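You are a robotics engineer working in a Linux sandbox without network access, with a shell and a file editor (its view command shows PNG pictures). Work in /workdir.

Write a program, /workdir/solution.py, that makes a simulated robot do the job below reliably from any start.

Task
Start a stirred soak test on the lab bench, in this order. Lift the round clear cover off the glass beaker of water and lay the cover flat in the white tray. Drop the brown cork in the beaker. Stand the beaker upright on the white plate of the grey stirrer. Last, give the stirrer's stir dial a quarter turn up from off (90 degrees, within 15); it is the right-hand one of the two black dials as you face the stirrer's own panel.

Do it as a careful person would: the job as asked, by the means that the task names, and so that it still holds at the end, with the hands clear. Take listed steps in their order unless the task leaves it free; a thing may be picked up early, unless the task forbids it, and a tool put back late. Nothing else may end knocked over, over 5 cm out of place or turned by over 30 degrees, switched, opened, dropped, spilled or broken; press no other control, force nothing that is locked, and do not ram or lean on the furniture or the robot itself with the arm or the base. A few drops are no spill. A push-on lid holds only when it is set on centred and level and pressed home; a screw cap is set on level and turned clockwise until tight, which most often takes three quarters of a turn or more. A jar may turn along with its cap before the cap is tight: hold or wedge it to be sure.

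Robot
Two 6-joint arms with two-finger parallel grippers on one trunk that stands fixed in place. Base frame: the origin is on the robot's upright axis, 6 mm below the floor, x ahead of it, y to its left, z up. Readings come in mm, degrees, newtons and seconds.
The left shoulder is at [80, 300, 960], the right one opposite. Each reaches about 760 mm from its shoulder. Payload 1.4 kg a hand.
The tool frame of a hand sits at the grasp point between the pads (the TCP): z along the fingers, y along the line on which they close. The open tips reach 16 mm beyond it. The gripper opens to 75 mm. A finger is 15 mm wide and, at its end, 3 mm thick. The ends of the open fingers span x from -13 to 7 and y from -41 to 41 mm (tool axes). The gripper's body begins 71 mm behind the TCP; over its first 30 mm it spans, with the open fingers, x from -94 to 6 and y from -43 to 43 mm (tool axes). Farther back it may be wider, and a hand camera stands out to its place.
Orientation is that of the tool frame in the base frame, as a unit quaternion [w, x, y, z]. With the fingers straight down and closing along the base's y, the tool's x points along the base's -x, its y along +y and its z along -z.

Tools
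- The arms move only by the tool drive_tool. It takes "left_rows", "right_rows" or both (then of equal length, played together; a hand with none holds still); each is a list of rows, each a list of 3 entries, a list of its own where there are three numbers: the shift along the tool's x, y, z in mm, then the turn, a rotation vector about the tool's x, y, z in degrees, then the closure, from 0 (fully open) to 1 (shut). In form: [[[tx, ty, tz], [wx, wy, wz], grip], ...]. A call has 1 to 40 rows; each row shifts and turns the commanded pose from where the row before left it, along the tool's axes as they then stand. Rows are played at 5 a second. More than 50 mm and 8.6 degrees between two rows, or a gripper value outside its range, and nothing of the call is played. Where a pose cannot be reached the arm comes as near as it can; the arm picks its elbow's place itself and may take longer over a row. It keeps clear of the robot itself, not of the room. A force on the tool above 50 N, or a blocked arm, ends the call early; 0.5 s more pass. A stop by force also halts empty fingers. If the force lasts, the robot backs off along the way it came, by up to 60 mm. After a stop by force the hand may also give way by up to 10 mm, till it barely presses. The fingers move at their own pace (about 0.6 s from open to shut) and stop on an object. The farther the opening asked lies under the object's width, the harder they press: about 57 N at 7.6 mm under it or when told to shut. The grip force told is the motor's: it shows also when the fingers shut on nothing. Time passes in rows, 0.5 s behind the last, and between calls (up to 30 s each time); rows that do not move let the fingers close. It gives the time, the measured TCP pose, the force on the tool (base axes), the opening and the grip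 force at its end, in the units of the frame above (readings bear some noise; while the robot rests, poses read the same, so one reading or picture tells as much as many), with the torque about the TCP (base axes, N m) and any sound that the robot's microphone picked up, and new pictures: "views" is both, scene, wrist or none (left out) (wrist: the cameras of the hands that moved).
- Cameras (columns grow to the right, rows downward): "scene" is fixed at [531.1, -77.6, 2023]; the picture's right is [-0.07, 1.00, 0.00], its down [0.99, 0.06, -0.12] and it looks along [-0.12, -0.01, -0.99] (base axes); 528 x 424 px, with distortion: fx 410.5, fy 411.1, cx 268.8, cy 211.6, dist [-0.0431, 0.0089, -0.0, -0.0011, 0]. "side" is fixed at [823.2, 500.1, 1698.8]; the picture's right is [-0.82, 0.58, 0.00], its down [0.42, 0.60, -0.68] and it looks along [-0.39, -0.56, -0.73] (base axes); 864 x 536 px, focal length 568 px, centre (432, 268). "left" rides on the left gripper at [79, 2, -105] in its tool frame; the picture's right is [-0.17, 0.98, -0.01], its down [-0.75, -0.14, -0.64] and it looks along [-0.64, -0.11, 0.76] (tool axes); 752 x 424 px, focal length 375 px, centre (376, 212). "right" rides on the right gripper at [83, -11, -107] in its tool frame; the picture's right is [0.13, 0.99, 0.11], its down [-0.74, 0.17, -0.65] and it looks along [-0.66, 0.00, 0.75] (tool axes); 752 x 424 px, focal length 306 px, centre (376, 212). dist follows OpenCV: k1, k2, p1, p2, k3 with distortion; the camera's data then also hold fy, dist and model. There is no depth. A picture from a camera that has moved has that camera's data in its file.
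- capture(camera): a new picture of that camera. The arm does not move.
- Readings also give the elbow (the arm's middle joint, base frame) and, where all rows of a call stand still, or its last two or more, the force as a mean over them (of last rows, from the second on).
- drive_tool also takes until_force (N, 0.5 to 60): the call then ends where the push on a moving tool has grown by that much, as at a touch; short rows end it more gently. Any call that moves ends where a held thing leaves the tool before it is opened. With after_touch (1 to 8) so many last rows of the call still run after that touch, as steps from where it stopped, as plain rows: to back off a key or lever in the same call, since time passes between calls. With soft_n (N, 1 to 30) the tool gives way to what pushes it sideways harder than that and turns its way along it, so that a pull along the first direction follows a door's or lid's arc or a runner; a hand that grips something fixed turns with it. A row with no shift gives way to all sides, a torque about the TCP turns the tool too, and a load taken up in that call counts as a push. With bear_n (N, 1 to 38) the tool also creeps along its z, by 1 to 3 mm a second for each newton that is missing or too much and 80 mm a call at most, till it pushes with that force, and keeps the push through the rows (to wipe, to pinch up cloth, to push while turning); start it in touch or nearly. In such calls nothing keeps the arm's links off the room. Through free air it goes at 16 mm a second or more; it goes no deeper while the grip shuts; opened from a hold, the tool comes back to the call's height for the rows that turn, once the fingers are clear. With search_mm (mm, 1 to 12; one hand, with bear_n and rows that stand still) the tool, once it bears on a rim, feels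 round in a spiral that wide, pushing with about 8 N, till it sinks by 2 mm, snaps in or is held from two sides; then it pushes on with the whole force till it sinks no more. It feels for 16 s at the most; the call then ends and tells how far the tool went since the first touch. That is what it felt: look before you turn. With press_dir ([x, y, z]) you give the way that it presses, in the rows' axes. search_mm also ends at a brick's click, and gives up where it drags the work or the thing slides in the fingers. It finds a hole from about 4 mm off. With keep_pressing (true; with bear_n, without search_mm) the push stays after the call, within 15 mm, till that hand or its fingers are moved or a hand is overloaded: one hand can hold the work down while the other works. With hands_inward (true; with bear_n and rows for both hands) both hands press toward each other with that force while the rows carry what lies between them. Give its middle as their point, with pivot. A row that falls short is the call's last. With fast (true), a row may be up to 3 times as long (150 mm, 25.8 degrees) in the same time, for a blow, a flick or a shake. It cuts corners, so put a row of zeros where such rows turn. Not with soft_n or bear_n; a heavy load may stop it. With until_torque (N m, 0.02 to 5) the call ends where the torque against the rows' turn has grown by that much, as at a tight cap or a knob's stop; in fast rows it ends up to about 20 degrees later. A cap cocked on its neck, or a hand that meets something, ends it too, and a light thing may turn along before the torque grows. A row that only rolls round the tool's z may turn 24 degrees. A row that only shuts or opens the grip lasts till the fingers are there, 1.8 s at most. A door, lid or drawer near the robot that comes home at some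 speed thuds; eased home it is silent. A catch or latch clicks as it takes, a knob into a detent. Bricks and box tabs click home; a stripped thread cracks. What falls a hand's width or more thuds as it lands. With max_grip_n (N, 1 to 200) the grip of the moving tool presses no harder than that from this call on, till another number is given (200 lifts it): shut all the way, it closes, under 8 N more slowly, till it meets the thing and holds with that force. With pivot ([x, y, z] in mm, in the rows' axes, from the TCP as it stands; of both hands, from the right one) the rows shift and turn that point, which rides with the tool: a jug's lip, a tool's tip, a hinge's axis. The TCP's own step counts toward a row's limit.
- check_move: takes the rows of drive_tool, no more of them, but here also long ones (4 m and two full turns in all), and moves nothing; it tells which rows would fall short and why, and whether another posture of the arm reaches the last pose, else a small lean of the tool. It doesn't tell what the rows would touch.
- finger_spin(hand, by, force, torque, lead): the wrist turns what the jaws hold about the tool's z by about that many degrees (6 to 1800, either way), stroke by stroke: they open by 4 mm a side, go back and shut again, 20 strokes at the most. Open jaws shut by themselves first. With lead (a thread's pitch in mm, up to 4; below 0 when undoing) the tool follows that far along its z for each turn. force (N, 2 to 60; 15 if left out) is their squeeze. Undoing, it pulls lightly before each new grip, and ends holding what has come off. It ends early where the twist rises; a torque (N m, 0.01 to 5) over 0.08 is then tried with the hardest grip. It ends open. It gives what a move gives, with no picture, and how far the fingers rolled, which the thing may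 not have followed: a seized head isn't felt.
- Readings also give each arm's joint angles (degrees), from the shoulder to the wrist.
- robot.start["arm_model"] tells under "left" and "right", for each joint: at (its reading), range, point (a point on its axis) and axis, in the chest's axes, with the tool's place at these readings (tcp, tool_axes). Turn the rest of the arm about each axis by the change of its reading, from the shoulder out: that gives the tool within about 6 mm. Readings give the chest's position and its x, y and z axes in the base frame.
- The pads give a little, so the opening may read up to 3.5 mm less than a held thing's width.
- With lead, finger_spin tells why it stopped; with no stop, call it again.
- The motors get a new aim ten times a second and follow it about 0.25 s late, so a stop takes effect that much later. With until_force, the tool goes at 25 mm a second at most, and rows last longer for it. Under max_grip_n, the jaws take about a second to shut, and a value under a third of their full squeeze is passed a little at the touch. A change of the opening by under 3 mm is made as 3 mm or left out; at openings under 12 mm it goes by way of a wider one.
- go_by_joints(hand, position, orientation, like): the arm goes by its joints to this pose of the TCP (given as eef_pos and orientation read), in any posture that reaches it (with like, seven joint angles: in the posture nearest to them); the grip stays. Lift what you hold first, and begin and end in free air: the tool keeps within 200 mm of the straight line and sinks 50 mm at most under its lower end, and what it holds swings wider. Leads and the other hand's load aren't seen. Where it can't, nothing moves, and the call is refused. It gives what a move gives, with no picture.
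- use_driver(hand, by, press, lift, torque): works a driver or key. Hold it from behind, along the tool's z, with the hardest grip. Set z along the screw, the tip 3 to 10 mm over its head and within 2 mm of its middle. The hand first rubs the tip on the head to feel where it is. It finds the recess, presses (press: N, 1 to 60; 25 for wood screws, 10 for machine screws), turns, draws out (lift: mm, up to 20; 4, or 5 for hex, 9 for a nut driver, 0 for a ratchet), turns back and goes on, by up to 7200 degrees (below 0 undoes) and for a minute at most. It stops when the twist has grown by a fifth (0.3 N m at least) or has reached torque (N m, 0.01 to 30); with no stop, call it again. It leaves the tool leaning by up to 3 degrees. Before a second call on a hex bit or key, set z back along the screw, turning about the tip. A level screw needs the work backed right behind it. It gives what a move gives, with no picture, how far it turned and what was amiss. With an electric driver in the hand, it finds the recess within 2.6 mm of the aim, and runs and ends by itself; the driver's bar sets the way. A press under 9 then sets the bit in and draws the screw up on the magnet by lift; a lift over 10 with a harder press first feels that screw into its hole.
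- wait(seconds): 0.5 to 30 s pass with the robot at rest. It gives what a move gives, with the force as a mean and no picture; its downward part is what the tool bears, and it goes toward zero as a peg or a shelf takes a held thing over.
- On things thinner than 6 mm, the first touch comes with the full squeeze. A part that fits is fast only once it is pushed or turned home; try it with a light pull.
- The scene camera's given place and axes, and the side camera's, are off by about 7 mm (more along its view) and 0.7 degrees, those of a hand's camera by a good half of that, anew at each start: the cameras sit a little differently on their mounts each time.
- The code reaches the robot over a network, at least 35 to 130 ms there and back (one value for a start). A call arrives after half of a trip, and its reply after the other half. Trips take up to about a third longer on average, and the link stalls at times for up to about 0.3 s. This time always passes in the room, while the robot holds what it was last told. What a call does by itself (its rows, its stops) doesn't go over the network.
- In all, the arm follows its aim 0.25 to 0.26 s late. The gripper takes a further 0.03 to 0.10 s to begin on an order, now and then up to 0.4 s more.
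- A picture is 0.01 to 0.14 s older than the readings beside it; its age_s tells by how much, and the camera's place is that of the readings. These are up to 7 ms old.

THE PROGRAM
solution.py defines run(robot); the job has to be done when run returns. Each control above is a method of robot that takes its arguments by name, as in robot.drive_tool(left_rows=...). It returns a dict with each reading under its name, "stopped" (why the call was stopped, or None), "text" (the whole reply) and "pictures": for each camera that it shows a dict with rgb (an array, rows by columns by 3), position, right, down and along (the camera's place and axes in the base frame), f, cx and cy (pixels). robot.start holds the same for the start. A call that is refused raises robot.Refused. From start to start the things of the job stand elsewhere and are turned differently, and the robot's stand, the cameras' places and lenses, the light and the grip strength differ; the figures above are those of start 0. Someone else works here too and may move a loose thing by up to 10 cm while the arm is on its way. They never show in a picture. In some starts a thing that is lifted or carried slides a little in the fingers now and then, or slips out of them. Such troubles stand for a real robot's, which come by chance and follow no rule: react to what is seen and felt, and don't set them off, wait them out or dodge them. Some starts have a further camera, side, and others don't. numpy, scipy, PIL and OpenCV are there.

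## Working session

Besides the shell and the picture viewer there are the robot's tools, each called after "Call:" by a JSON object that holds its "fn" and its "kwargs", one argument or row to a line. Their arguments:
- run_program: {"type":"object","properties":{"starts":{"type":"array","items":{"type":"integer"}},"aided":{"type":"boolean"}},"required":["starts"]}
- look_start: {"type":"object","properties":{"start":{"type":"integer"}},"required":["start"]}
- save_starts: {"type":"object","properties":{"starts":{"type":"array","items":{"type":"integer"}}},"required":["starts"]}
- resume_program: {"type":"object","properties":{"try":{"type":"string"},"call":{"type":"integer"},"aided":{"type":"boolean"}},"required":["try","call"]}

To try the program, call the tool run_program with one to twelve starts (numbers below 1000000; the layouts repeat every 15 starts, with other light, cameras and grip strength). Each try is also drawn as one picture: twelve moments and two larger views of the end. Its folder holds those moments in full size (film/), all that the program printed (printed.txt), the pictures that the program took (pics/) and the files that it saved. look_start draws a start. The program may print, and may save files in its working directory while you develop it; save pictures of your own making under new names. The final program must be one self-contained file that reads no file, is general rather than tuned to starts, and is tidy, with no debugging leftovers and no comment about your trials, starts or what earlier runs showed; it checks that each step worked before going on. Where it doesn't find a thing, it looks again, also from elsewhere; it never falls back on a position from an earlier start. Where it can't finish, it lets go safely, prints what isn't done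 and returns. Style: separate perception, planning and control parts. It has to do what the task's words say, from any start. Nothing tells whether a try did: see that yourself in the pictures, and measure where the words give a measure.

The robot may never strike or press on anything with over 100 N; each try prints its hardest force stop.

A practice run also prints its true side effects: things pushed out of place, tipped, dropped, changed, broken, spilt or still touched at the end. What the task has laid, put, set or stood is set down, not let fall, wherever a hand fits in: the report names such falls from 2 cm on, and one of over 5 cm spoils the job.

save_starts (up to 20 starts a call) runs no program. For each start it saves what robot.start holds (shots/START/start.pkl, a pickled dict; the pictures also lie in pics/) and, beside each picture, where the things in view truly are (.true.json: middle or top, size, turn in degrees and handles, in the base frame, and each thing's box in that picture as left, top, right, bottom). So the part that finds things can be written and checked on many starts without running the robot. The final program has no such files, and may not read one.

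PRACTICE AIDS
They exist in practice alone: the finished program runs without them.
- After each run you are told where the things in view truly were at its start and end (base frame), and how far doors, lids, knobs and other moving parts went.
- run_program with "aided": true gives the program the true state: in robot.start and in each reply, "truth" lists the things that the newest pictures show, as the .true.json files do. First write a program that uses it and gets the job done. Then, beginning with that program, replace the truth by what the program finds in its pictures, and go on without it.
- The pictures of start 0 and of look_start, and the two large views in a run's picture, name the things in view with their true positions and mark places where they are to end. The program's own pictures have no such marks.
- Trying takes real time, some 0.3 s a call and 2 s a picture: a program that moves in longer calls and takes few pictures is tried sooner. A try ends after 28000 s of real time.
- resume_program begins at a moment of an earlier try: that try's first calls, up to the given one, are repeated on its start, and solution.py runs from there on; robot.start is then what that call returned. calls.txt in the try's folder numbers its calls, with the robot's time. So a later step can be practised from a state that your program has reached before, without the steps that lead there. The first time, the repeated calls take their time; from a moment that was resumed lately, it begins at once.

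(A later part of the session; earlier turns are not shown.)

```bash
cd /workdir && cat src/f_control.py
```

```text
# ======================================================================================================
# Control: moving soft, sticky arms to true poses
# ======================================================================================================

class Arm:
    """Drives one arm. Friction makes each joint trail its aim, so the aim is set that far ahead."""

    SLACK = np.array([0.5, 1.2, 0.7, 0.75, 0.75, 0.7])  # how far an aim moves at least before its joint turns back

    def __init__(self, robot, world, hand):
        self.robot, self.world, self.hand, self.kinematics = robot, world, hand, world.kinematics[hand]
        self.aim, self.sense, self.closure = world.angles[hand], np.zeros(6), 0.0
        self.rising, self.falling = self.SLACK / 2, -self.SLACK / 2
        self.unladen, self.taken_at = None, None

    @property
    def tool(self):
        return self.world.tool(self.hand)

    @property
    def opening(self):
        return self.world.opening[self.hand]

    @property
    def parked(self):
        return norm(self.world.angles[self.hand] - HOME) < 5

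    def drive(self, aims):
        """Send the motors through aims, and let them come to rest."""
        poses = [self.kinematics.forward(aim) for aim in [self.aim, *sweep(self.kinematics, [self.aim, *aims], 45, 8), aims[-1]]]
        steps = [a.inverse() @ b for a, b in zip(poses, poses[1:])]
        rows = [[step.p.tolist(), spin_of(step.R).tolist(), self.closure] for step in steps]
        for first in range(0, len(rows), 40):
            reply = self.robot.drive_tool(**{f"{self.hand}_rows": rows[first:first + 40]})
            self.world.read(reply)
            if reply["stopped"] or "out of reach" in reply["text"]:
                self.aim = self.world.angles[self.hand]
                raise Setback(f"the {self.hand} arm stopped short ({reply['stopped'] or 'out of reach'})")
        self.aim = aims[-1]

    def follow(self, postures):
        """Go through postures, and learn how far the joints trail there."""
        start = self.world.angles[self.hand]
        aims, last, sense = [self.aim], start, np.zeros(6)
        for angles in postures:
            moving = np.abs(angles - last) > 0.02
            last, sense = np.where(moving, angles, last), np.where(moving, np.sign(angles - last), sense)
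            aims.append(np.where(moving, angles + np.where(sense > 0, self.rising, self.falling), aims[-1]))
        self.drive(aims[1:])
        end = self.world.angles[self.hand]
        trail, kept = np.clip(self.aim - end, -6, 6), np.exp(-norm(end - start) / 10)
        slack = kept * (self.rising - self.falling) + (1 - kept) * self.SLACK
        far = np.abs(end - start) > np.where(sense == self.sense, 1, 3)
        self.sense = np.where(sense == 0, self.sense, sense)
        self.rising = np.where(sense > 0, trail, np.where(far, trail + slack, self.rising))
        self.falling = np.where(sense < 0, trail, np.where(far, trail - slack, self.falling))

    def travel(self, pose):
        goal = self.world.motor_angles(self.hand, pose)
        if goal is None:
            raise Setback(f"the {self.hand} arm can't reach its goal")
        self.follow(route(self.world, self.hand, goal))

    def slide(self, *poses, stride=10.0):
        self.follow(line(self.world, self.hand, poses, stride))

    def settle(self, pose, tolerance):
        """Come to a nearby pose within a tolerance along each tool axis. The light wrist joints take up small misses."""
        wrist = np.eye(6)[3:5]
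        for _ in range(10):
            miss, angles = self.tool.local(pose.p) / tolerance, self.world.angles[self.hand]
            if np.abs(miss).max() < 1:
                return
            rates = np.transpose([self.tool.local(self.world.tool(self.hand, angles + joint).p) / tolerance for joint in wrist])
            trim = np.linalg.lstsq(rates, miss, rcond=None)[0]
            if norm(trim) < 1.0 and np.abs(miss - rates @ trim).max() < 0.8:
                self.follow([angles + trim @ wrist])
            else:
                self.slide(pose, stride=5.0)
        if np.abs(self.tool.local(pose.p) / tolerance).max() > 3:
            raise Setback(f"the {self.hand} hand didn't get to its place")

    def creep(self, pose, tolerance):
        """Advance along the fingers to a pose in ever shorter moves."""
        for remaining in (12, 4):
            if self.tool.local(pose.p)[2] > remaining + 3:
                self.slide(pose.advanced(-remaining), stride=5.0)
        self.settle(pose, tolerance)

    def grip(self, opening):
        self.closure = float(np.clip(1 - opening / FULL_OPENING, 0, 1))
        self.drive([self.aim] * 3)

    def take(self, name, least_opening):
        """Shut the fingers on a thing."""
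        before, self.unladen = self.opening, (self.rising, self.falling)
        self.grip(0)
        if self.opening < least_opening:
            self.grip(before)
            raise Setback(f"the fingers missed the {name}")
        self.world.take(name, self.hand)
        self.taken_at = self.tool

    def unload(self, pose):
        """Sink to a pose at which the load is borne from below, and stop holding up its weight."""
        self.rising, self.falling = self.unladen
        trail = (self.rising + self.falling) / 2
        self.drive(sweep(self.kinematics, [self.aim, line(self.world, self.hand, [pose + -6 * UP], 50)[-1] + trail], 3, 1))
        self.drive([self.world.angles[self.hand] + trail])

    def rise(self):
        """From the starting posture, straight up and in toward the shoulder, then home."""
        if self.parked:
            return
        tool, base = self.tool, self.kinematics.base
        self.slide(Pose(base * FLAT + 230 * unit(FLAT * (tool.p - base)) + max(tool.p[2], base[2] + 80) * UP, tool.R), stride=25)
        angles = self.world.angles[self.hand]
        self.follow(sweep(self.kinematics, [angles, np.r_[angles[0], HOME[1:]], HOME]))
        self.zero()

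    def zero(self):
        """Rows only ever shift the aim, and a stop leaves it uncertain, so give it outright."""
        pose, like = self.kinematics.forward(self.aim), np.zeros(7)
        like[self.kinematics.used] = self.aim
        orientation = np.roll(Rotation.from_matrix(pose.R).as_quat(), 1)
        self.world.read(self.robot.go_by_joints(hand=self.hand, position=pose.p.tolist(), orientation=orientation.tolist(),
                                                like=like.tolist()))

    def back_off(self):
        if self.tool.p[2] < self.world.level() + TRAVEL_HEIGHT - 30 and not self.parked:
            with suppress(Setback):
                self.slide(*plan_retreat(self.world, self.hand).poses)

    def park(self):
        if not self.parked:
            self.follow(route(self.world, self.hand, HOME))
            self.zero()
```

```bash
cd /workdir && cat src/e_plan.py
```

```text
# ======================================================================================================
# Planning: grasps, and ways to them that keep clear of things
# ======================================================================================================

HOME = np.array([0.0, -25.0, 88.0, 82.0, 90.0, 0.0])
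CLUTTER_HEIGHT, TRAVEL_HEIGHT = 180.0, 240.0
TOUCH = 1000.0
PINCH_OPENING, LAY_OPENING, CORK_OPENING, DIAL_OPENING = 26.0, 16.0, 64.0, 26.0
CORK_FINGERS = hand_balls(CORK_OPENING)[0][:16]

# On its way to the poses, the hand halts at each of the stops to look.
Plan = namedtuple("Plan", "cost hand stops poses")


class Setback(Exception):
    """A step didn't go as planned."""


def posture(world, hand, pose):
    """Motor angles for a pose, short of the joints' limits and of a straight elbow; None if there are none."""
    angles, limits = world.motor_angles(hand, pose), world.kinematics[hand].limits
    if angles is None or np.any(angles < limits[:, 0] + 3) or np.any(angles > limits[:, 1] - 3) or angles[2] < 30:
        return None
    return angles


def azimuth(world, hand, point):
    return bearing(point - world.kinematics[hand].base)


def strain(world, hand, point):
    """The cost of having to reach a far point later on."""
    return max(norm(FLAT * (point - world.kinematics[hand].base)) - 620, 0) / 2


def hulls(world):
    """Convex bodies that wrap the robot's trunk and the things, each with its name."""
    yield "trunk", SHOULDER_BOARD
    for name in world.things():
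        if name == "tray":
            length, width, height = world.belief[name][3:]
            inner, outer = oblong(length, width), oblong(length + 2 * TRAY_RIM, width + 2 * TRAY_RIM)
            for side in range(4):
                wall = np.array([inner[side - 1], outer[side - 1], outer[side], inner[side]])
                yield name, Solid(wall, wall + height * UP).placed(world.pose(name))
        elif name == "stirrer":
            yield from zip(["stirrer"] * 6 + ["dial"], world.solids(name))
        else:
            yield name, world.solids(name)[0]


def clearance(points, centres, radii):
    """How far each point is from the nearest of some balls."""
    return np.min(np.linalg.norm(points[:, None] - centres, axis=2) - radii, axis=1)


class Surroundings:
    """What an arm and its load have to keep clear of. The other arm waits at home."""

    def __init__(self, world, hand, opening=None, ignored=()):
        self.world, self.hand = world, hand
        self.opening = world.opening[hand] if opening is None else opening
        solids = [(world.holder.get(name) == hand, solid) for name, solid in hulls(world) if name not in ignored]
        self.planes = [solid.planes for held, solid in solids if not held]
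        self.load = world.tool(hand).local(np.vstack([np.zeros((0, 3))] + [solid.points[::4] for held, solid in solids if held]))
        self.upright = world.hold(hand).R[:, 2] if world.load(hand) == "beaker" else None
        other, = set(HANDS) - {hand}
        self.other_arm = arm_balls(world, other, HOME, FULL_OPENING)

    def cost(self, angles, least_margin=2.0):
        """Nothing for a posture with room to spare, and over TOUCH for one that touches something or tips the beaker."""
        world = self.world
        centres, radii = arm_balls(world, self.hand, angles, self.opening)
        tool = world.tool(self.hand, angles)
        centres, radii = np.vstack([centres, tool(self.load)]), np.r_[radii, np.zeros(len(self.load))]
        to_arms = clearance(centres, *self.other_arm) - 20
        to_arms[WRIST_ON] = np.minimum(to_arms, clearance(centres, centres[UPPER_ARM], radii[UPPER_ARM]))[WRIST_ON]
        gaps = np.array([(centres @ normals.T - offsets).max(1) for normals, offsets in self.planes] + [to_arms]) - radii
        margins = np.clip(0.2 * (TIP_REACH - tool.local(centres)[:, 2]), least_margin, 25)
        cost = 60 * np.sum(np.maximum(1 - gaps / margins, 0).max(1) ** 2) + TOUCH * (gaps.min() < 0)
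        if self.upright is not None:
            cost += TOUCH * (tool.R[2] @ self.upright < np.cos(np.radians(20)))
        if world.clutter is not None:
            beside = sample(world.clutter, TopView.cells(centres)[None])[0]
            gap = np.min(np.maximum(beside, centres[:, 2] - world.level() - CLUTTER_HEIGHT) - radii)
            cost += 0.5 * max(25 - gap, 0)
        return cost


def choose(world, plans, task, opening=None, ignored=()):
    """The cheapest plan that is in reach and touches nothing, counting its tightest pass."""
    surroundings = {hand: Surroundings(world, hand, opening, ignored) for hand in HANDS}
    chosen = Plan(np.inf, None, None, None)
    for plan in sorted(plans, key=lambda plan: plan.cost):
        if plan.cost >= chosen.cost:
            break
        poses = plan.poses + plan.stops
        postures = list(takewhile(lambda angles: angles is not None, (posture(world, plan.hand, pose) for pose in poses)))
        if len(postures) == len(poses):
            tightest = max(surroundings[plan.hand].cost(angles) for angles in postures)
            cost = plan.cost + tightest + max(0.0, 50 - min(angles[2] for angles in postures))
            if tightest < TOUCH and cost < chosen.cost:
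                chosen = plan._replace(cost=cost)
    if chosen.hand is None:
        raise Setback(f"no hand has the reach and the room to {task}")
    return chosen


def sweep(kinematics, waypoints, stride=25.0, swing=5.5):
    """Postures along straight lines in joint space, no farther apart at the tool than a stride and a swing."""
    path = []
    for start, end in zip(waypoints, waypoints[1:]):
        poses = [kinematics.forward(angles) for angles in np.linspace(start, end, 5)]
        steps = [a.inverse() @ b for a, b in zip(poses, poses[1:])]
        count = 1 + int(4 * max(max(norm(step.p) / stride, norm(spin_of(step.R)) / swing) for step in steps))
        path.extend(np.linspace(start, end, count + 1)[1:])
    return path


def raised(world, hand, angles, height):
    """A list of the posture, if any, that holds the tool as these angles do but no lower than a height."""
    tool = world.tool(hand, angles)
    lift, inward = max(height - tool.p[2], 0) * UP, -heading(azimuth(world, hand, tool.p))
    options = [posture(world, hand, tool + (lift + back * inward)) for back in range(0, 200, 20)]
    return [option for option in options if option is not None][:1]


def route(world, hand, goal):
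    """Postures that lead to a goal: directly, at the height of the higher end, or by a detour above the bench."""
    start, surroundings = world.angles[hand], Surroundings(world, hand)
    heights = max(world.tool(hand, end).p[2] for end in (start, goal)), world.level() + TRAVEL_HEIGHT
    ascents, descents = ([[]] + [raised(world, hand, end, height) for height in heights] for end in (start, goal))
    paths = [sweep(world.kinematics[hand], [start, *sum(detour, []), goal]) for detour in product(ascents, ([], [HOME]), descents)]
    least, chosen = np.inf, None
    for path in sorted(paths, key=len):
        if len(path) >= least:
            break
        costs = [1 + surroundings.cost(angles, 25.0) for angles in path]
        if max(costs[2:], default=0) < TOUCH and sum(costs) < least:
            least, chosen = sum(costs), path
    if chosen is None:
        raise Setback(f"the {hand} arm has no clear way")
    return chosen


def line(world, hand, poses, stride):
    """Postures that take the tool along straight lines through poses."""
    path, poses = [], [world.tool(hand), *poses]
    for start, end in zip(poses, poses[1:]):
        count = 1 + int(max(norm(end.p - start.p) / stride, norm(spin_of(start.R.T @ end.R)) / 4))
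        path += [world.motor_angles(hand, start.toward(end, share)) for share in np.linspace(0, 1, count + 1)[1:]]
    if any(angles is None for angles in path):
        raise Setback(f"the {hand} arm can't reach along a line")
    return path


def plan_vantage(world, point, hands=HANDS, distance=330.0):
    """A pose above the bench from which a hand's camera sees a point, past the fingers."""
    plans = []
    for hand, pitch, away, swerve in product(hands, range(80, 20, -5), (0, 40, 80, 140, 200), (0, 20, -20)):
        axes = tool_axes(azimuth(world, hand, point) + swerve, pitch)
        sight = spin(LEFT * -22)[:, 2] * (distance + away)
        pose = Pose(point - axes @ (world.lens(hand).p + sight), axes)
        if pose.p[2] > world.level() + 150 and norm(FLAT * (pose.p - world.kinematics[hand].base)) > 190:
            plans.append(Plan((80 - pitch) / 2 + away / 8 + abs(swerve) / 3, hand, [pose], [pose + -30 * UP]))
    return choose(world, plans, "look at the bench", FULL_OPENING)


def plan_retreat(world, hand):
    """A short way up for a hand with a load; for an empty one, back from whatever it is at."""
    tool = world.tool(hand)
    ways = [(0, 30), (20, 30)] if world.load(hand) else [(60, 10), (45, 25), (25, 45), (0, 50)]
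    plans = [Plan(10 * rank, hand, [], [tool.advanced(-back) + up * UP]) for rank, (back, up) in enumerate(ways)]
    return choose(world, plans, "draw back")


def plan_pinch(world):
    """Pinch the cover's overhang between level fingers, and lift it."""
    cover, scale = world.pose("cover"), world.scale("cover")
    middle = world.pose("beaker").p * FLAT + (cover.p[2] + COVER_THICKNESS * scale / 2 + 0.5) * UP
    standoff, plans = BEAKER_RADIUS * world.scale("beaker") + 2.0 + TIP_REACH, []
    for hand, swerve, pitch, roll in product(HANDS, range(-60, 61, 10), (0, 3, 6, 9, 12), (90, -90)):
        pinch = Pose(middle, tool_axes(azimuth(world, hand, middle) + swerve, pitch, roll)).advanced(-standoff)
        bite = COVER_RADIUS * scale - norm(FLAT * (pinch.advanced(TIP_REACH).p - cover.p))
        cost = abs(swerve) / 4 + 2 * pitch + strain(world, hand, world.middle("tray")) + 10 * max(6 - bite, 0)
        plans.append(Plan(cost, hand, [pinch.advanced(-45) + 55 * UP, pinch.advanced(-25)], [pinch, pinch + 40 * UP]))
    return choose(world, plans, "pinch the cover", PINCH_OPENING, ("cover", "beaker"))


def plan_lay(world):
    """Bring the cover's far edge to the tray's floor, lower its near edge on a finger, and slip away."""
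    hand, floor, plans = world.holder["cover"], world.middle("tray"), []
    radius, held = COVER_RADIUS * world.scale("cover"), world.tool(hand).local(world.solids("cover")[0].points)
    for swerve, roll, pitch in product(range(-50, 51, 10), (90, -90), (22, 26, 30)):
        yaw = azimuth(world, hand, floor) + swerve
        axes = tool_axes(yaw, pitch, roll)
        rim = held @ axes.T
        middle = rim.mean(0) * FLAT + rim[:, 2].min() * UP - radius * (1 - np.cos(np.radians(pitch))) * heading(yaw)
        touch = Pose(floor - middle, axes)
        tip = touch([0, -np.sign(axes[2, 1]) * LAY_OPENING / 2, TIP_REACH])
        for steeper, height in ((20, 10), (20, 16), (10, 22)):
            drop = max(tip[2] - floor[2] - height, 0)
            lowered = touch.swung(steeper * heading(yaw + 90), tip) + -drop * (UP + 0.25 * heading(yaw))
            cost = abs(swerve) / 4 + pitch + height + abs(roll - np.sign(world.tool(hand).R[2, 1]) * 90)
            plans.append(Plan(cost, hand, [touch + 70 * UP], [touch, lowered, lowered.advanced(-40)]))
    return choose(world, plans, "lay the cover in the tray", LAY_OPENING, ("cover",))


def fingers_above(pose, height):
    """A pose, raised if need be till the fingers, opened for the cork, are above a height."""
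    return pose + max(height - pose(CORK_FINGERS)[:, 2].min(), 0) * UP


def plan_cork_grasp(world):
    """Take the lying cork, best by its ends or its sides, with the fingertips just above the bench."""
    cork, floor, plans = world.pose("cork"), world.level(world.holder["cork"]), []
    for hand, swerve, pitch, roll in product(HANDS, range(-90, 91, 6), range(5, 100, 5), (0, 12, -12)):
        axes = tool_axes(azimuth(world, hand, cork.p) + swerve, pitch, roll)
        off_axis = abs(wrapped(bearing(axes[:, 1]) - bearing(cork.R[:, 0]), 180))
        askew = min(off_axis, 90 - off_axis) / 35
        if askew < 1:
            grasp = fingers_above(Pose(cork.p - axes @ [-1.0, 0.0, 9.0], axes), floor + 3.0)
            stops = [grasp.advanced(-60) + 30 * UP, grasp.advanced(-28)]
            stops = [stop + max(floor + 20 - stop(world.lens(hand).p)[2], 0) * UP for stop in stops]
            cost = abs(pitch - 65) / 3 + abs(swerve) / 6 + abs(roll) + 40 * askew ** 2 + strain(world, hand, world.pose("beaker").p) / 2
            plans.append(Plan(cost, hand, stops, [grasp, grasp + 25 * UP, stops[0]]))
    return choose(world, plans, "take the cork", CORK_OPENING, ("cork",))


def plan_drop(world):
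    """Hold the cork over the middle of the beaker's mouth, with the fingers free to open above the rim."""
    hand, mouth, plans = world.holder["cork"], world.seat("beaker").p, []
    for swerve, pitch, roll, gap in product((0, 15, -15), range(-10, 60, 5), (0, 45, -45), (12, 20, 30)):
        axes = tool_axes(azimuth(world, hand, mouth) + swerve, pitch, roll)
        release = fingers_above(Pose(mouth - axes @ world.hold(hand).p, axes), mouth[2] + gap)
        away = release.advanced(-50) + 20 * UP
        cost = abs(swerve) / 3 + abs(pitch - 45) / 4 + abs(roll) / 3 + gap
        plans.append(Plan(cost, hand, [away], [release, release + 10 * UP, away]))
    return choose(world, plans, "hold the cork over the beaker", CORK_OPENING, ("cork",))


def stands(world, hand, hold, place, leeway):
    """Costs and poses of a hand that stand the beaker, held at a pose in the tool frame, at a place or a little short of it."""
    yaw = azimuth(world, hand, place)
    for swerve, nearer in product((0, 15, -15, 30, -30), range(0, leeway + 1, 8)):
        turn = spin(UP * (yaw + swerve - bearing(hold.R[2])))
        yield abs(swerve) / 4 + (nearer / 5) ** 2, Pose(place - nearer * heading(yaw), turn) @ hold.inverse()


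def plan_beaker_grasp(world, place):
    """Grip the beaker from the side, best halfway up, such that the same hand can stand it at a place.

    The fingertips go past its axis as far as its width allows.
    """
    beaker, mouth, plans = world.pose("beaker"), world.seat("beaker").p, []
    depth = np.interp(FULL_OPENING - 2 * BEAKER_RADIUS * world.scale("beaker"), [-1.0, 0.5, 3.0], [-4.0, 3.0, 12.0])
    surroundings = {hand: Surroundings(world, hand, FULL_OPENING, ("beaker",)) for hand in HANDS}
    for hand, swerve, pitch in product(HANDS, range(-40, 41, 10), range(1, 35, 3)):
        yaw, grasps = azimuth(world, hand, mouth) + swerve, []
        for higher in range(0, 31, 5):
            grasp = Pose(mouth + (higher - 44) * UP, tool_axes(yaw, pitch)).advanced(depth - TIP_REACH)
            angles, risk = posture(world, hand, grasp), (higher / 3.5) ** 2
            grasps.append((TOUCH if angles is None else risk + surroundings[hand].cost(angles), risk, grasp))
        tightness, risk, grasp = min(grasps)
        if tightness < TOUCH:
            stops = [Pose(mouth - 85 * heading(yaw) + 20 * UP, tool_axes(yaw, pitch + 12)), grasp.advanced(-22 - depth)]
            cost = abs(swerve) / 4 + abs(pitch - 28) / 4 + risk
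            plans += [Plan(cost + more, hand, stops, [grasp, stand + 25 * UP, stand, grasp + 25 * UP])
                      for more, stand in stands(world, hand, grasp.inverse() @ beaker, place, 32)]
    return choose(world, plans, "carry the beaker", FULL_OPENING, ("beaker",))


def plan_set_down(world, place):
    hand = world.holder["beaker"]
    plans = [Plan(cost, hand, [stand + 25 * UP], [stand, stand.advanced(-70)])
             for cost, stand in stands(world, hand, world.hold(hand), place, 40)]
    return choose(world, plans, "set the beaker down", FULL_OPENING, ("beaker",))


def can_carry(world, place):
    try:
        plan_beaker_grasp(world, place)
    except Setback:
        return False
    return True


def plan_relay(world):
    """A clear spot on the bench that the beaker can be carried to, and from there on to the plate."""
    beaker, plate = world.pose("beaker"), world.middle("plate")
    base = min((arm.base for arm in world.kinematics.values()), key=lambda point: norm(point - plate))
    spots = beaker.p + np.array(list(product(range(-160, 161, 20), range(-160, 161, 20), [0])))
    room = np.minimum(world.pose("edge").local(spots)[:, 0], sample(world.clutter, TopView.cells(spots)[None])[0])
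    for name, solid in hulls(world):
        if name not in ("edge", "beaker"):
            room = np.minimum(room, solid.distance(spots + 20 * UP))
    costs = np.linalg.norm(spots - base, axis=1) + 0.3 * np.linalg.norm(spots - beaker.p, axis=1) - 2 * np.minimum(room, 80)
    for spot in [spots[index] for index in np.argsort(costs) if room[index] > BEAKER_RADIUS + 18][:12]:
        afterward = copy.copy(world)
        afterward.belief = world.belief.shifted(world.belief.slots["beaker"][:3], spot - beaker.p)
        if can_carry(afterward, plate) and can_carry(world, spot):
            return spot
    raise Setback("no hand has the reach and the room to carry the beaker")


def plan_dial(world, angle):
    """Grip the stir dial's bar and swing the hand round the dial's axis until the dial stands at an angle."""
    dial, scale, plans = world.dial(), world.scale(), []
    turn = (world.belief["dial"][0] - angle) * dial.R[:, 2]
    for hand, flip, tilt in product(HANDS, (0, 180), range(-40, 51, 10)):
        axes = dial.R @ spin(UP * flip) @ spin(LEFT * (180 + tilt))
        corner = 7.5 * abs(np.sin(np.radians(tilt)))
        grasp = Pose(dial.advanced(KNOB_DEPTH * scale + 2.0 + corner).p, axes).advanced(-TIP_REACH)
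        poses = [grasp.swung(share * turn, dial.p) for share in np.linspace(0, 1, 5)]
        stops = [grasp.advanced(-60) + 20 * UP, grasp.advanced(-25)]
        plans.append(Plan(abs(tilt) / 4 + strain(world, hand, dial.p) / 2, hand, stops, poses + [poses[-1].advanced(-50)]))
    return choose(world, plans, "turn the stir dial", DIAL_OPENING, ("dial",))
```

```bash
cd /workdir && cat src/d_find.py
```

```text
# ======================================================================================================
# Perception: finding things anew, and keeping track of them
# ======================================================================================================

class TopView(Edges):
    """A view redrawn from straight above, true to scale at one height. region tells which places are of interest."""

    CORNER, EXTENT, CELL = np.array([-100.0, -1000.0]), (460, 800), 2.5

    def __init__(self, view, height, region=lambda places: True):
        rows, columns = np.indices(self.EXTENT[::-1])
        self.places = np.dstack([self.place(np.dstack([columns, rows])), np.full(rows.shape, height)])
        camera = view.camera(view.world.belief)
        self.pixels = view.picture.project(camera, self.places)
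        super().__init__(sample(view.picture.rgb, self.pixels))
        self.free = sample(view.free, self.pixels, cv2.BORDER_CONSTANT) * (camera.local(self.places)[..., 2] > 50)
        self.free *= region(self.places)
        if "edge" in view.world.belief:
            self.free *= view.world.pose("edge").local(self.places)[..., 0] > 0

    @classmethod
    def place(cls, cells):
        return cls.CORNER + cls.CELL * np.asarray(cells)

    @classmethod
    def cells(cls, places):
        return (places[..., :2] - cls.CORNER) / cls.CELL

    def ring_scores(self, ring, tone):
        """How well a convex ring fits round each place of the half-size view, for each quarter of the ring."""
        layers = self.edge_map(tone[0], tone[1] != 0, 3)
        corners = np.vstack([ring, ring[:1]])[:, :2] / (2 * self.CELL)
        lengths = np.r_[0, np.cumsum(np.linalg.norm(np.diff(corners, axis=0), axis=1))]
        marks = (np.arange(32) + 0.5) * lengths[-1] / 32
        spots = np.column_stack([np.interp(marks, lengths, column) for column in corners.T])
        normals = np.diff(corners, axis=0)[np.searchsorted(lengths, marks) - 1] @ [[0, 1], [-1, 0]] * (tone[1] or 1)
        scores = np.zeros((4, *layers.shape[1:]), np.uint16)
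        for index, (spot, normal) in enumerate(zip(np.rint(spots).astype(int), normals)):
            layer = layers[round(bearing(normal) * len(layers) / 360) % len(layers)]
            scores[index // 8] += np.roll(layer, -spot[::-1], (0, 1))
        return scores.astype(np.float32)

    def sweep(self, patterns, count):
        """The best places for patterns, each a label and some (ring, tone) pairs, as (place, label)."""
        best = np.zeros((self.EXTENT[1] // 2, self.EXTENT[0] // 2), np.float32)
        choice = np.zeros(best.shape, int)
        for index, (_, rings) in enumerate(patterns):
            quarters = sum(self.ring_scores(ring, tone) for ring, tone in rings) / len(rings)
            score = (quarters.mean(0) + 0.5 * quarters.min(0)) * self.free[::2, ::2]
            choice[score > best] = index
            best = np.maximum(best, score)
        found = []
        while len(found) < count and best.max() > 0:
            column, row = cv2.minMaxLoc(best)[3]
            found.append((self.place([2 * column + 0.5, 2 * row + 0.5]), patterns[choice[row, column]][0]))
            cv2.circle(best, (column, row), 4, 0, -1)
        return found


def turned(ring, yaw):
    return ring @ spin(UP * yaw).T


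def guess_stirrer(world, view, region):
    """The stirrer may be under each pale square, facing either way."""
    height, eye = BENCH_HEIGHT + PLATE_HEIGHT, view.camera(world.belief).p
    patterns = [((yaw, seeming), [(turned(oblong(PLATE_WIDTH, PLATE_WIDTH), yaw) * seeming, PALE)])
                for yaw in range(-90, 0, 5) for seeming in np.geomspace(0.78, 1.3, 11)]
    for place, (yaw, seeming) in TopView(view, height, region).sweep(patterns, 3):
        nearer = eye[2] / (eye[2] + (seeming - 1) * height)  # a larger stirrer stands on a higher bench
        for quarter in (0, 90):
            yield {"room": [0.0, seeming * nearer], "stirrer": [*(eye[:2] + nearer * (place - eye[:2])), yaw + quarter]}


def guess_edge(world, view, region):
    """The bench's front edge is the first long straight line before the stirrer."""
    top, stirrer = TopView(view, world.level(), region), world.pose("stirrer")
    layers = top.edge_map("light", False, 2)
    gaps, spans = np.arange(160.0, 450.0, 2.5), np.arange(-450.0, 450.0, 10.0)
    yaws = bearing(stirrer.R[:, 0]) + np.arange(-35, 35, 0.5)
    scores = np.zeros((len(yaws), len(gaps)))
    for row, yaw in enumerate(yaws):
        cells = top.cells(stirrer.p - gaps[:, None, None] * heading(yaw) + spans[:, None] * heading(yaw + 90))
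        seen = sample(top.free, cells, cv2.BORDER_CONSTANT)
        layer = layers[round(yaw * len(layers) / 360) % len(layers)]
        scores[row] = np.sum(sample(layer, cells / 2 - 0.25) * seen, 1) / (seen.sum(1) + 15)
    row = np.argmax(scores.max(1))
    gap = gaps[np.argmax(scores[row] > 0.65 * scores.max())] + 2
    yield {"edge": [*(stirrer.p - gap * heading(yaws[row]))[:2], yaws[row]]}


def guess_tray(world, view, region):
    """The tray may be where an oblong rim has a shaded wall inside it, and a floor nearly as white as the plate."""
    height = TRAY_HEIGHT * world.scale()
    sizes = [world.belief["tray"][3:5]] if "tray" in world.belief else [
        (length, width) for length in range(140, 205, 10) for width in range(110, min(length, 160), 10)]
    patterns = [((yaw, length, width), [(turned(ring, yaw), tone) for ring, tone in tray_rim(length, width)[:2]])
                for yaw in range(0, 180, 6) for length, width in sizes]
    top = TopView(view, world.level() + height, region)
    plate = view.picture.project(view.camera(world.belief), world.pose("stirrer")(circle(50, PLATE_HEIGHT)))
    if view.source not in HANDS and view.frames(plate).all():
        light = view.picture.channels["light"]
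        top.free *= cv2.blur(sample(light, top.pixels), (25, 25)) > 0.82 * np.median(sample(light, plate[None]))
    for place, shape in top.sweep(patterns, 4):
        yield {"tray": [*place, *shape, height]}


def guess_round(world, view, region, name, height, radius, tones):
    """A round thing may be where a level circle shows at this height over its holder."""
    scale = world.scale(name)
    top = TopView(view, world.level(world.holder[name]) + height * scale, region)
    for tone in tones:
        for place, _ in top.sweep([(None, [(circle(radius * scale * share), tone)]) for share in (0.96, 1.0, 1.04)], 3):
            yield {name: [*place, 0, 0, 0, 0]}


def guess_beaker(world, view, region):
    if "cover" in world.stack("beaker"):
        yield from guess_round(world, view, region, "beaker", BEAKER_HEIGHT, COVER_RADIUS, (YELLOW, PLAIN))
    else:
        yield from guess_round(world, view, region, "beaker", BEAKER_HEIGHT, BEAKER_RADIUS, (PLAIN,))
    yield from guess_round(world, view, region, "beaker", WATER_LEVEL, WATER_RADIUS, (BLUE, PLAIN))


def guess_cover(world, view, region):
    return guess_round(world, view, region, "cover", COVER_THICKNESS, COVER_RADIUS, (YELLOW, PLAIN))


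def guess_cork(world, view, region):
    radius, length = CORK_RADIUS * world.scale("cork"), CORK_LENGTH * world.scale("cork")
    patterns = [(yaw, [(turned(oblong(length + 2, 2 * radius + 2), yaw), BROWN)]) for yaw in range(0, 180, 15)]
    top = TopView(view, world.level(world.holder["cork"]) + radius, region)
    top.free *= top.brown
    for place, yaw in top.sweep(patterns, 3):
        yield {"cork": [*place, radius, 0, 0, yaw]}


GUESSES = {"stirrer": guess_stirrer, "edge": guess_edge, "tray": guess_tray,
           "beaker": guess_beaker, "cover": guess_cover, "cork": guess_cork}


def clutter_map(world, view):
    """For each cell of a top view: how far off the nearest unknown thing on the bench is."""
    top = TopView(view, world.level())
    known = np.any([view.silhouette(world.solids(name), 7) for name in world.things() if name != "edge"], 0)
    open_bench = (top.free > sample(known.astype(np.uint8), top.pixels)) & (world.pose("edge").local(top.places)[..., 0] > 12)
    light, yellow = (np.linalg.norm(top.slopes[channel], axis=2) for channel in ("light", "yellow"))
    marked = cv2.blur((((light > 3) | (yellow > 2.5)) & open_bench).astype(np.float32), (7, 7)) > 0.25
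    marked &= cv2.blur(marked.astype(np.float32), (25, 25)) > 0.2
    return cv2.distanceTransform((~marked).astype(np.uint8), cv2.DIST_L2, 3) * top.CELL


# A sighting's rating is the share of the thing's outline that lies on edges.
Sighting = namedtuple("Sighting", "rating belief")
PLAIN_SIGHT, CLEAR, SURE, LIKELY, FAINT = 0.7, 0.55, 0.45, 0.35, 0.25
STRAY = 160.0  # how far from its last place a thing is first looked for


def sighting(view, name, belief, guess):
    belief, outline = fit(view, view.world.stack(name), belief, guess)
    return Sighting(outline.support() * view.world.possible(name, belief), belief)


def best(sightings):
    return max(sightings, key=lambda seen: seen.rating, default=Sighting(0.0, None))


def nearby(view, name):
    """A thing fitted where it is believed to be, unless it shows better close by: the farther off, the more so."""
    world, belief, held = view.world, view.world.belief, view.world.holder[name] in HANDS
    stayed = sighting(view, name, belief, belief)
    if stayed.rating > PLAIN_SIGHT or not (held or view.sees(belief, name, 0.3)):
        return stayed
    anywhere, *guesses = (belief.shifted().loosen(name, world.freedom(name, distance)) for distance in (60, 6, 20))
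    if held:
        down = -world.seat(world.holder[name]).R[2]
        guesses += [belief.shifted(belief.slots[name][:3], slide * down).loosen(name, world.freedom(name, 4))
                    for slide in (8, 16, 24, 32)]
    moved = best(sighting(view, name, anywhere, guess) for guess in guesses)
    margin = np.interp(norm(world.pose(name, moved.belief).p - world.pose(name).p), [4, 8], [0.1, 0.17])
    return moved if moved.rating > max(stayed.rating + margin, LIKELY) else stayed


def scan(view, name, near):
    """Sightings of a thing on its holder, near a place or, if there is none, all over a view."""
    world = view.world

    def region(places):
        close = near is None or np.linalg.norm((places - near)[..., :2], axis=-1) < STRAY
        return close & (name not in World.LOOSE or world.bears(world.holder[name], places))

    for values in GUESSES[name](world, view, region):
        guess, belief = world.belief.shifted(), world.belief.shifted()
        for group, numbers in values.items():
            guess.set(group, numbers, SPREADS[group][0])
            belief.set(group, numbers, SPREADS[group][1])
        yield sighting(view, name, belief, guess)


def borne_out(views, name, origin, seen):
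    """A sighting from one view, fitted to and rated by all other views that should show it."""
    belief, ratings = seen.belief, [seen.rating]
    for view in views:
        if view is not origin and view.sees(belief, name):
            again = sighting(view, name, belief, belief)
            ratings.append(again.rating)
            if again.rating > FAINT:
                belief = again.belief
    return Sighting(sum(ratings) / (len(ratings) + 0.25), belief)


def hunt(views, name, near):
    """Of a thing's sightings in any of the views, the one that they bear out best together."""
    leads = {}
    for view, seen in sorted(((view, seen) for view in views for seen in scan(view, name, near)), key=lambda lead: -lead[1].rating):
        if seen.rating > FAINT and (name == "edge" or view.sees(seen.belief, name)):
            leads.setdefault((view, *np.rint(view.world.pose(name, seen.belief).p[:2] / 15)), (view, seen))
    return best(borne_out(views, name, *lead) for lead in list(leads.values())[:8])


def brown_in_beaker(view):
    """How much brown shows in the beaker's lower half, as a share of the cork's side view."""
    world, camera = view.world, view.camera(view.world.belief)
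    beaker, scale = world.pose("beaker"), world.scale("beaker")
    lower_half = Solid(circle(WATER_RADIUS), circle(WATER_RADIUS, BEAKER_HEIGHT / 2)).placed(beaker, scale)
    area = np.sum(view.picture.brown[view.silhouette([lower_half])]) * (camera.local(beaker.p)[2] / view.picture.focal[0]) ** 2
    return area / (2 * CORK_RADIUS * CORK_LENGTH * scale ** 2)


def cork_is_afloat(views):
    """Whether the cork shows in the beaker from two sides, if it is seen from as many: from one, it might lie behind."""
    shown = [brown_in_beaker(view) > 0.2 for view in views if view.sees(view.world.belief, "beaker")]
    return any(shown) and sum(shown) >= min(len(shown), 2)


class Eyes:
    """Takes pictures and keeps the world's belief in step with them."""

    def __init__(self, robot, world):
        self.robot, self.world = robot, world
        self.fixed = [camera for camera in ("scene", "side") if camera in robot.start["pictures"]]

    def accept(self, seen, least):
        if seen.rating >= least:
            self.world.belief = seen.belief
        return seen.rating >= least

    def view(self, source):
        """A new picture, lined up by the hand's own fingers and by the stirrer."""
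        world = self.world
        view = View(world, source, self.robot.capture(camera=source)["pictures"][source])
        for name in [source] * (source in HANDS and not world.load(source)) + ["stirrer"] * ("stirrer" in world.holder):
            self.accept(sighting(view, name, world.belief, world.belief), SURE)
        return view

    def follow(self, view, name):
        """Keep track of a thing in a view; the fixed cameras help if it is faint or has moved. Tells whether it was seen."""
        world, place, seen = self.world, self.world.pose(name).p, nearby(view, name)
        if world.holder[name] in HANDS or (seen.rating > CLEAR and norm(world.pose(name, seen.belief).p - place) < 8):
            return self.accept(seen, FAINT)
        views = [view] + [self.view(camera) for camera in self.fixed if camera != view.source]
        stayed = borne_out(views, name, view, sighting(view, name, world.belief, world.belief))
        moved = best([borne_out(views, name, view, nearby(view, name)), hunt(views, name, place)])
        return self.accept(moved, max(stayed.rating + 0.1, LIKELY)) or self.accept(stayed, FAINT)

    def find(self, views, name, holders=("bench",), near=None, least=SURE):
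        """Look in some views for a thing on any of these holders. Tells whether it was found."""
        world, before, found = self.world, dict(self.world.holder), {}
        for holder in holders:
            world.holder[name] = holder
            found[holder] = hunt(views, name, near)
        world.holder[name] = max(found, key=lambda holder: found[holder].rating)
        if self.accept(found[world.holder[name]], least):
            return True
        world.holder = before
        return False

    def read_dial(self, view):
        """Fit the stir dial's bar and pointer at any angle. Tells whether they were seen."""
        guesses = [self.world.belief.shifted().set("dial", [angle], 10.0) for angle in range(0, 181, 20)]
        return self.accept(best(sighting(view, "dial", guess, guess) for guess in guesses), FAINT)
```

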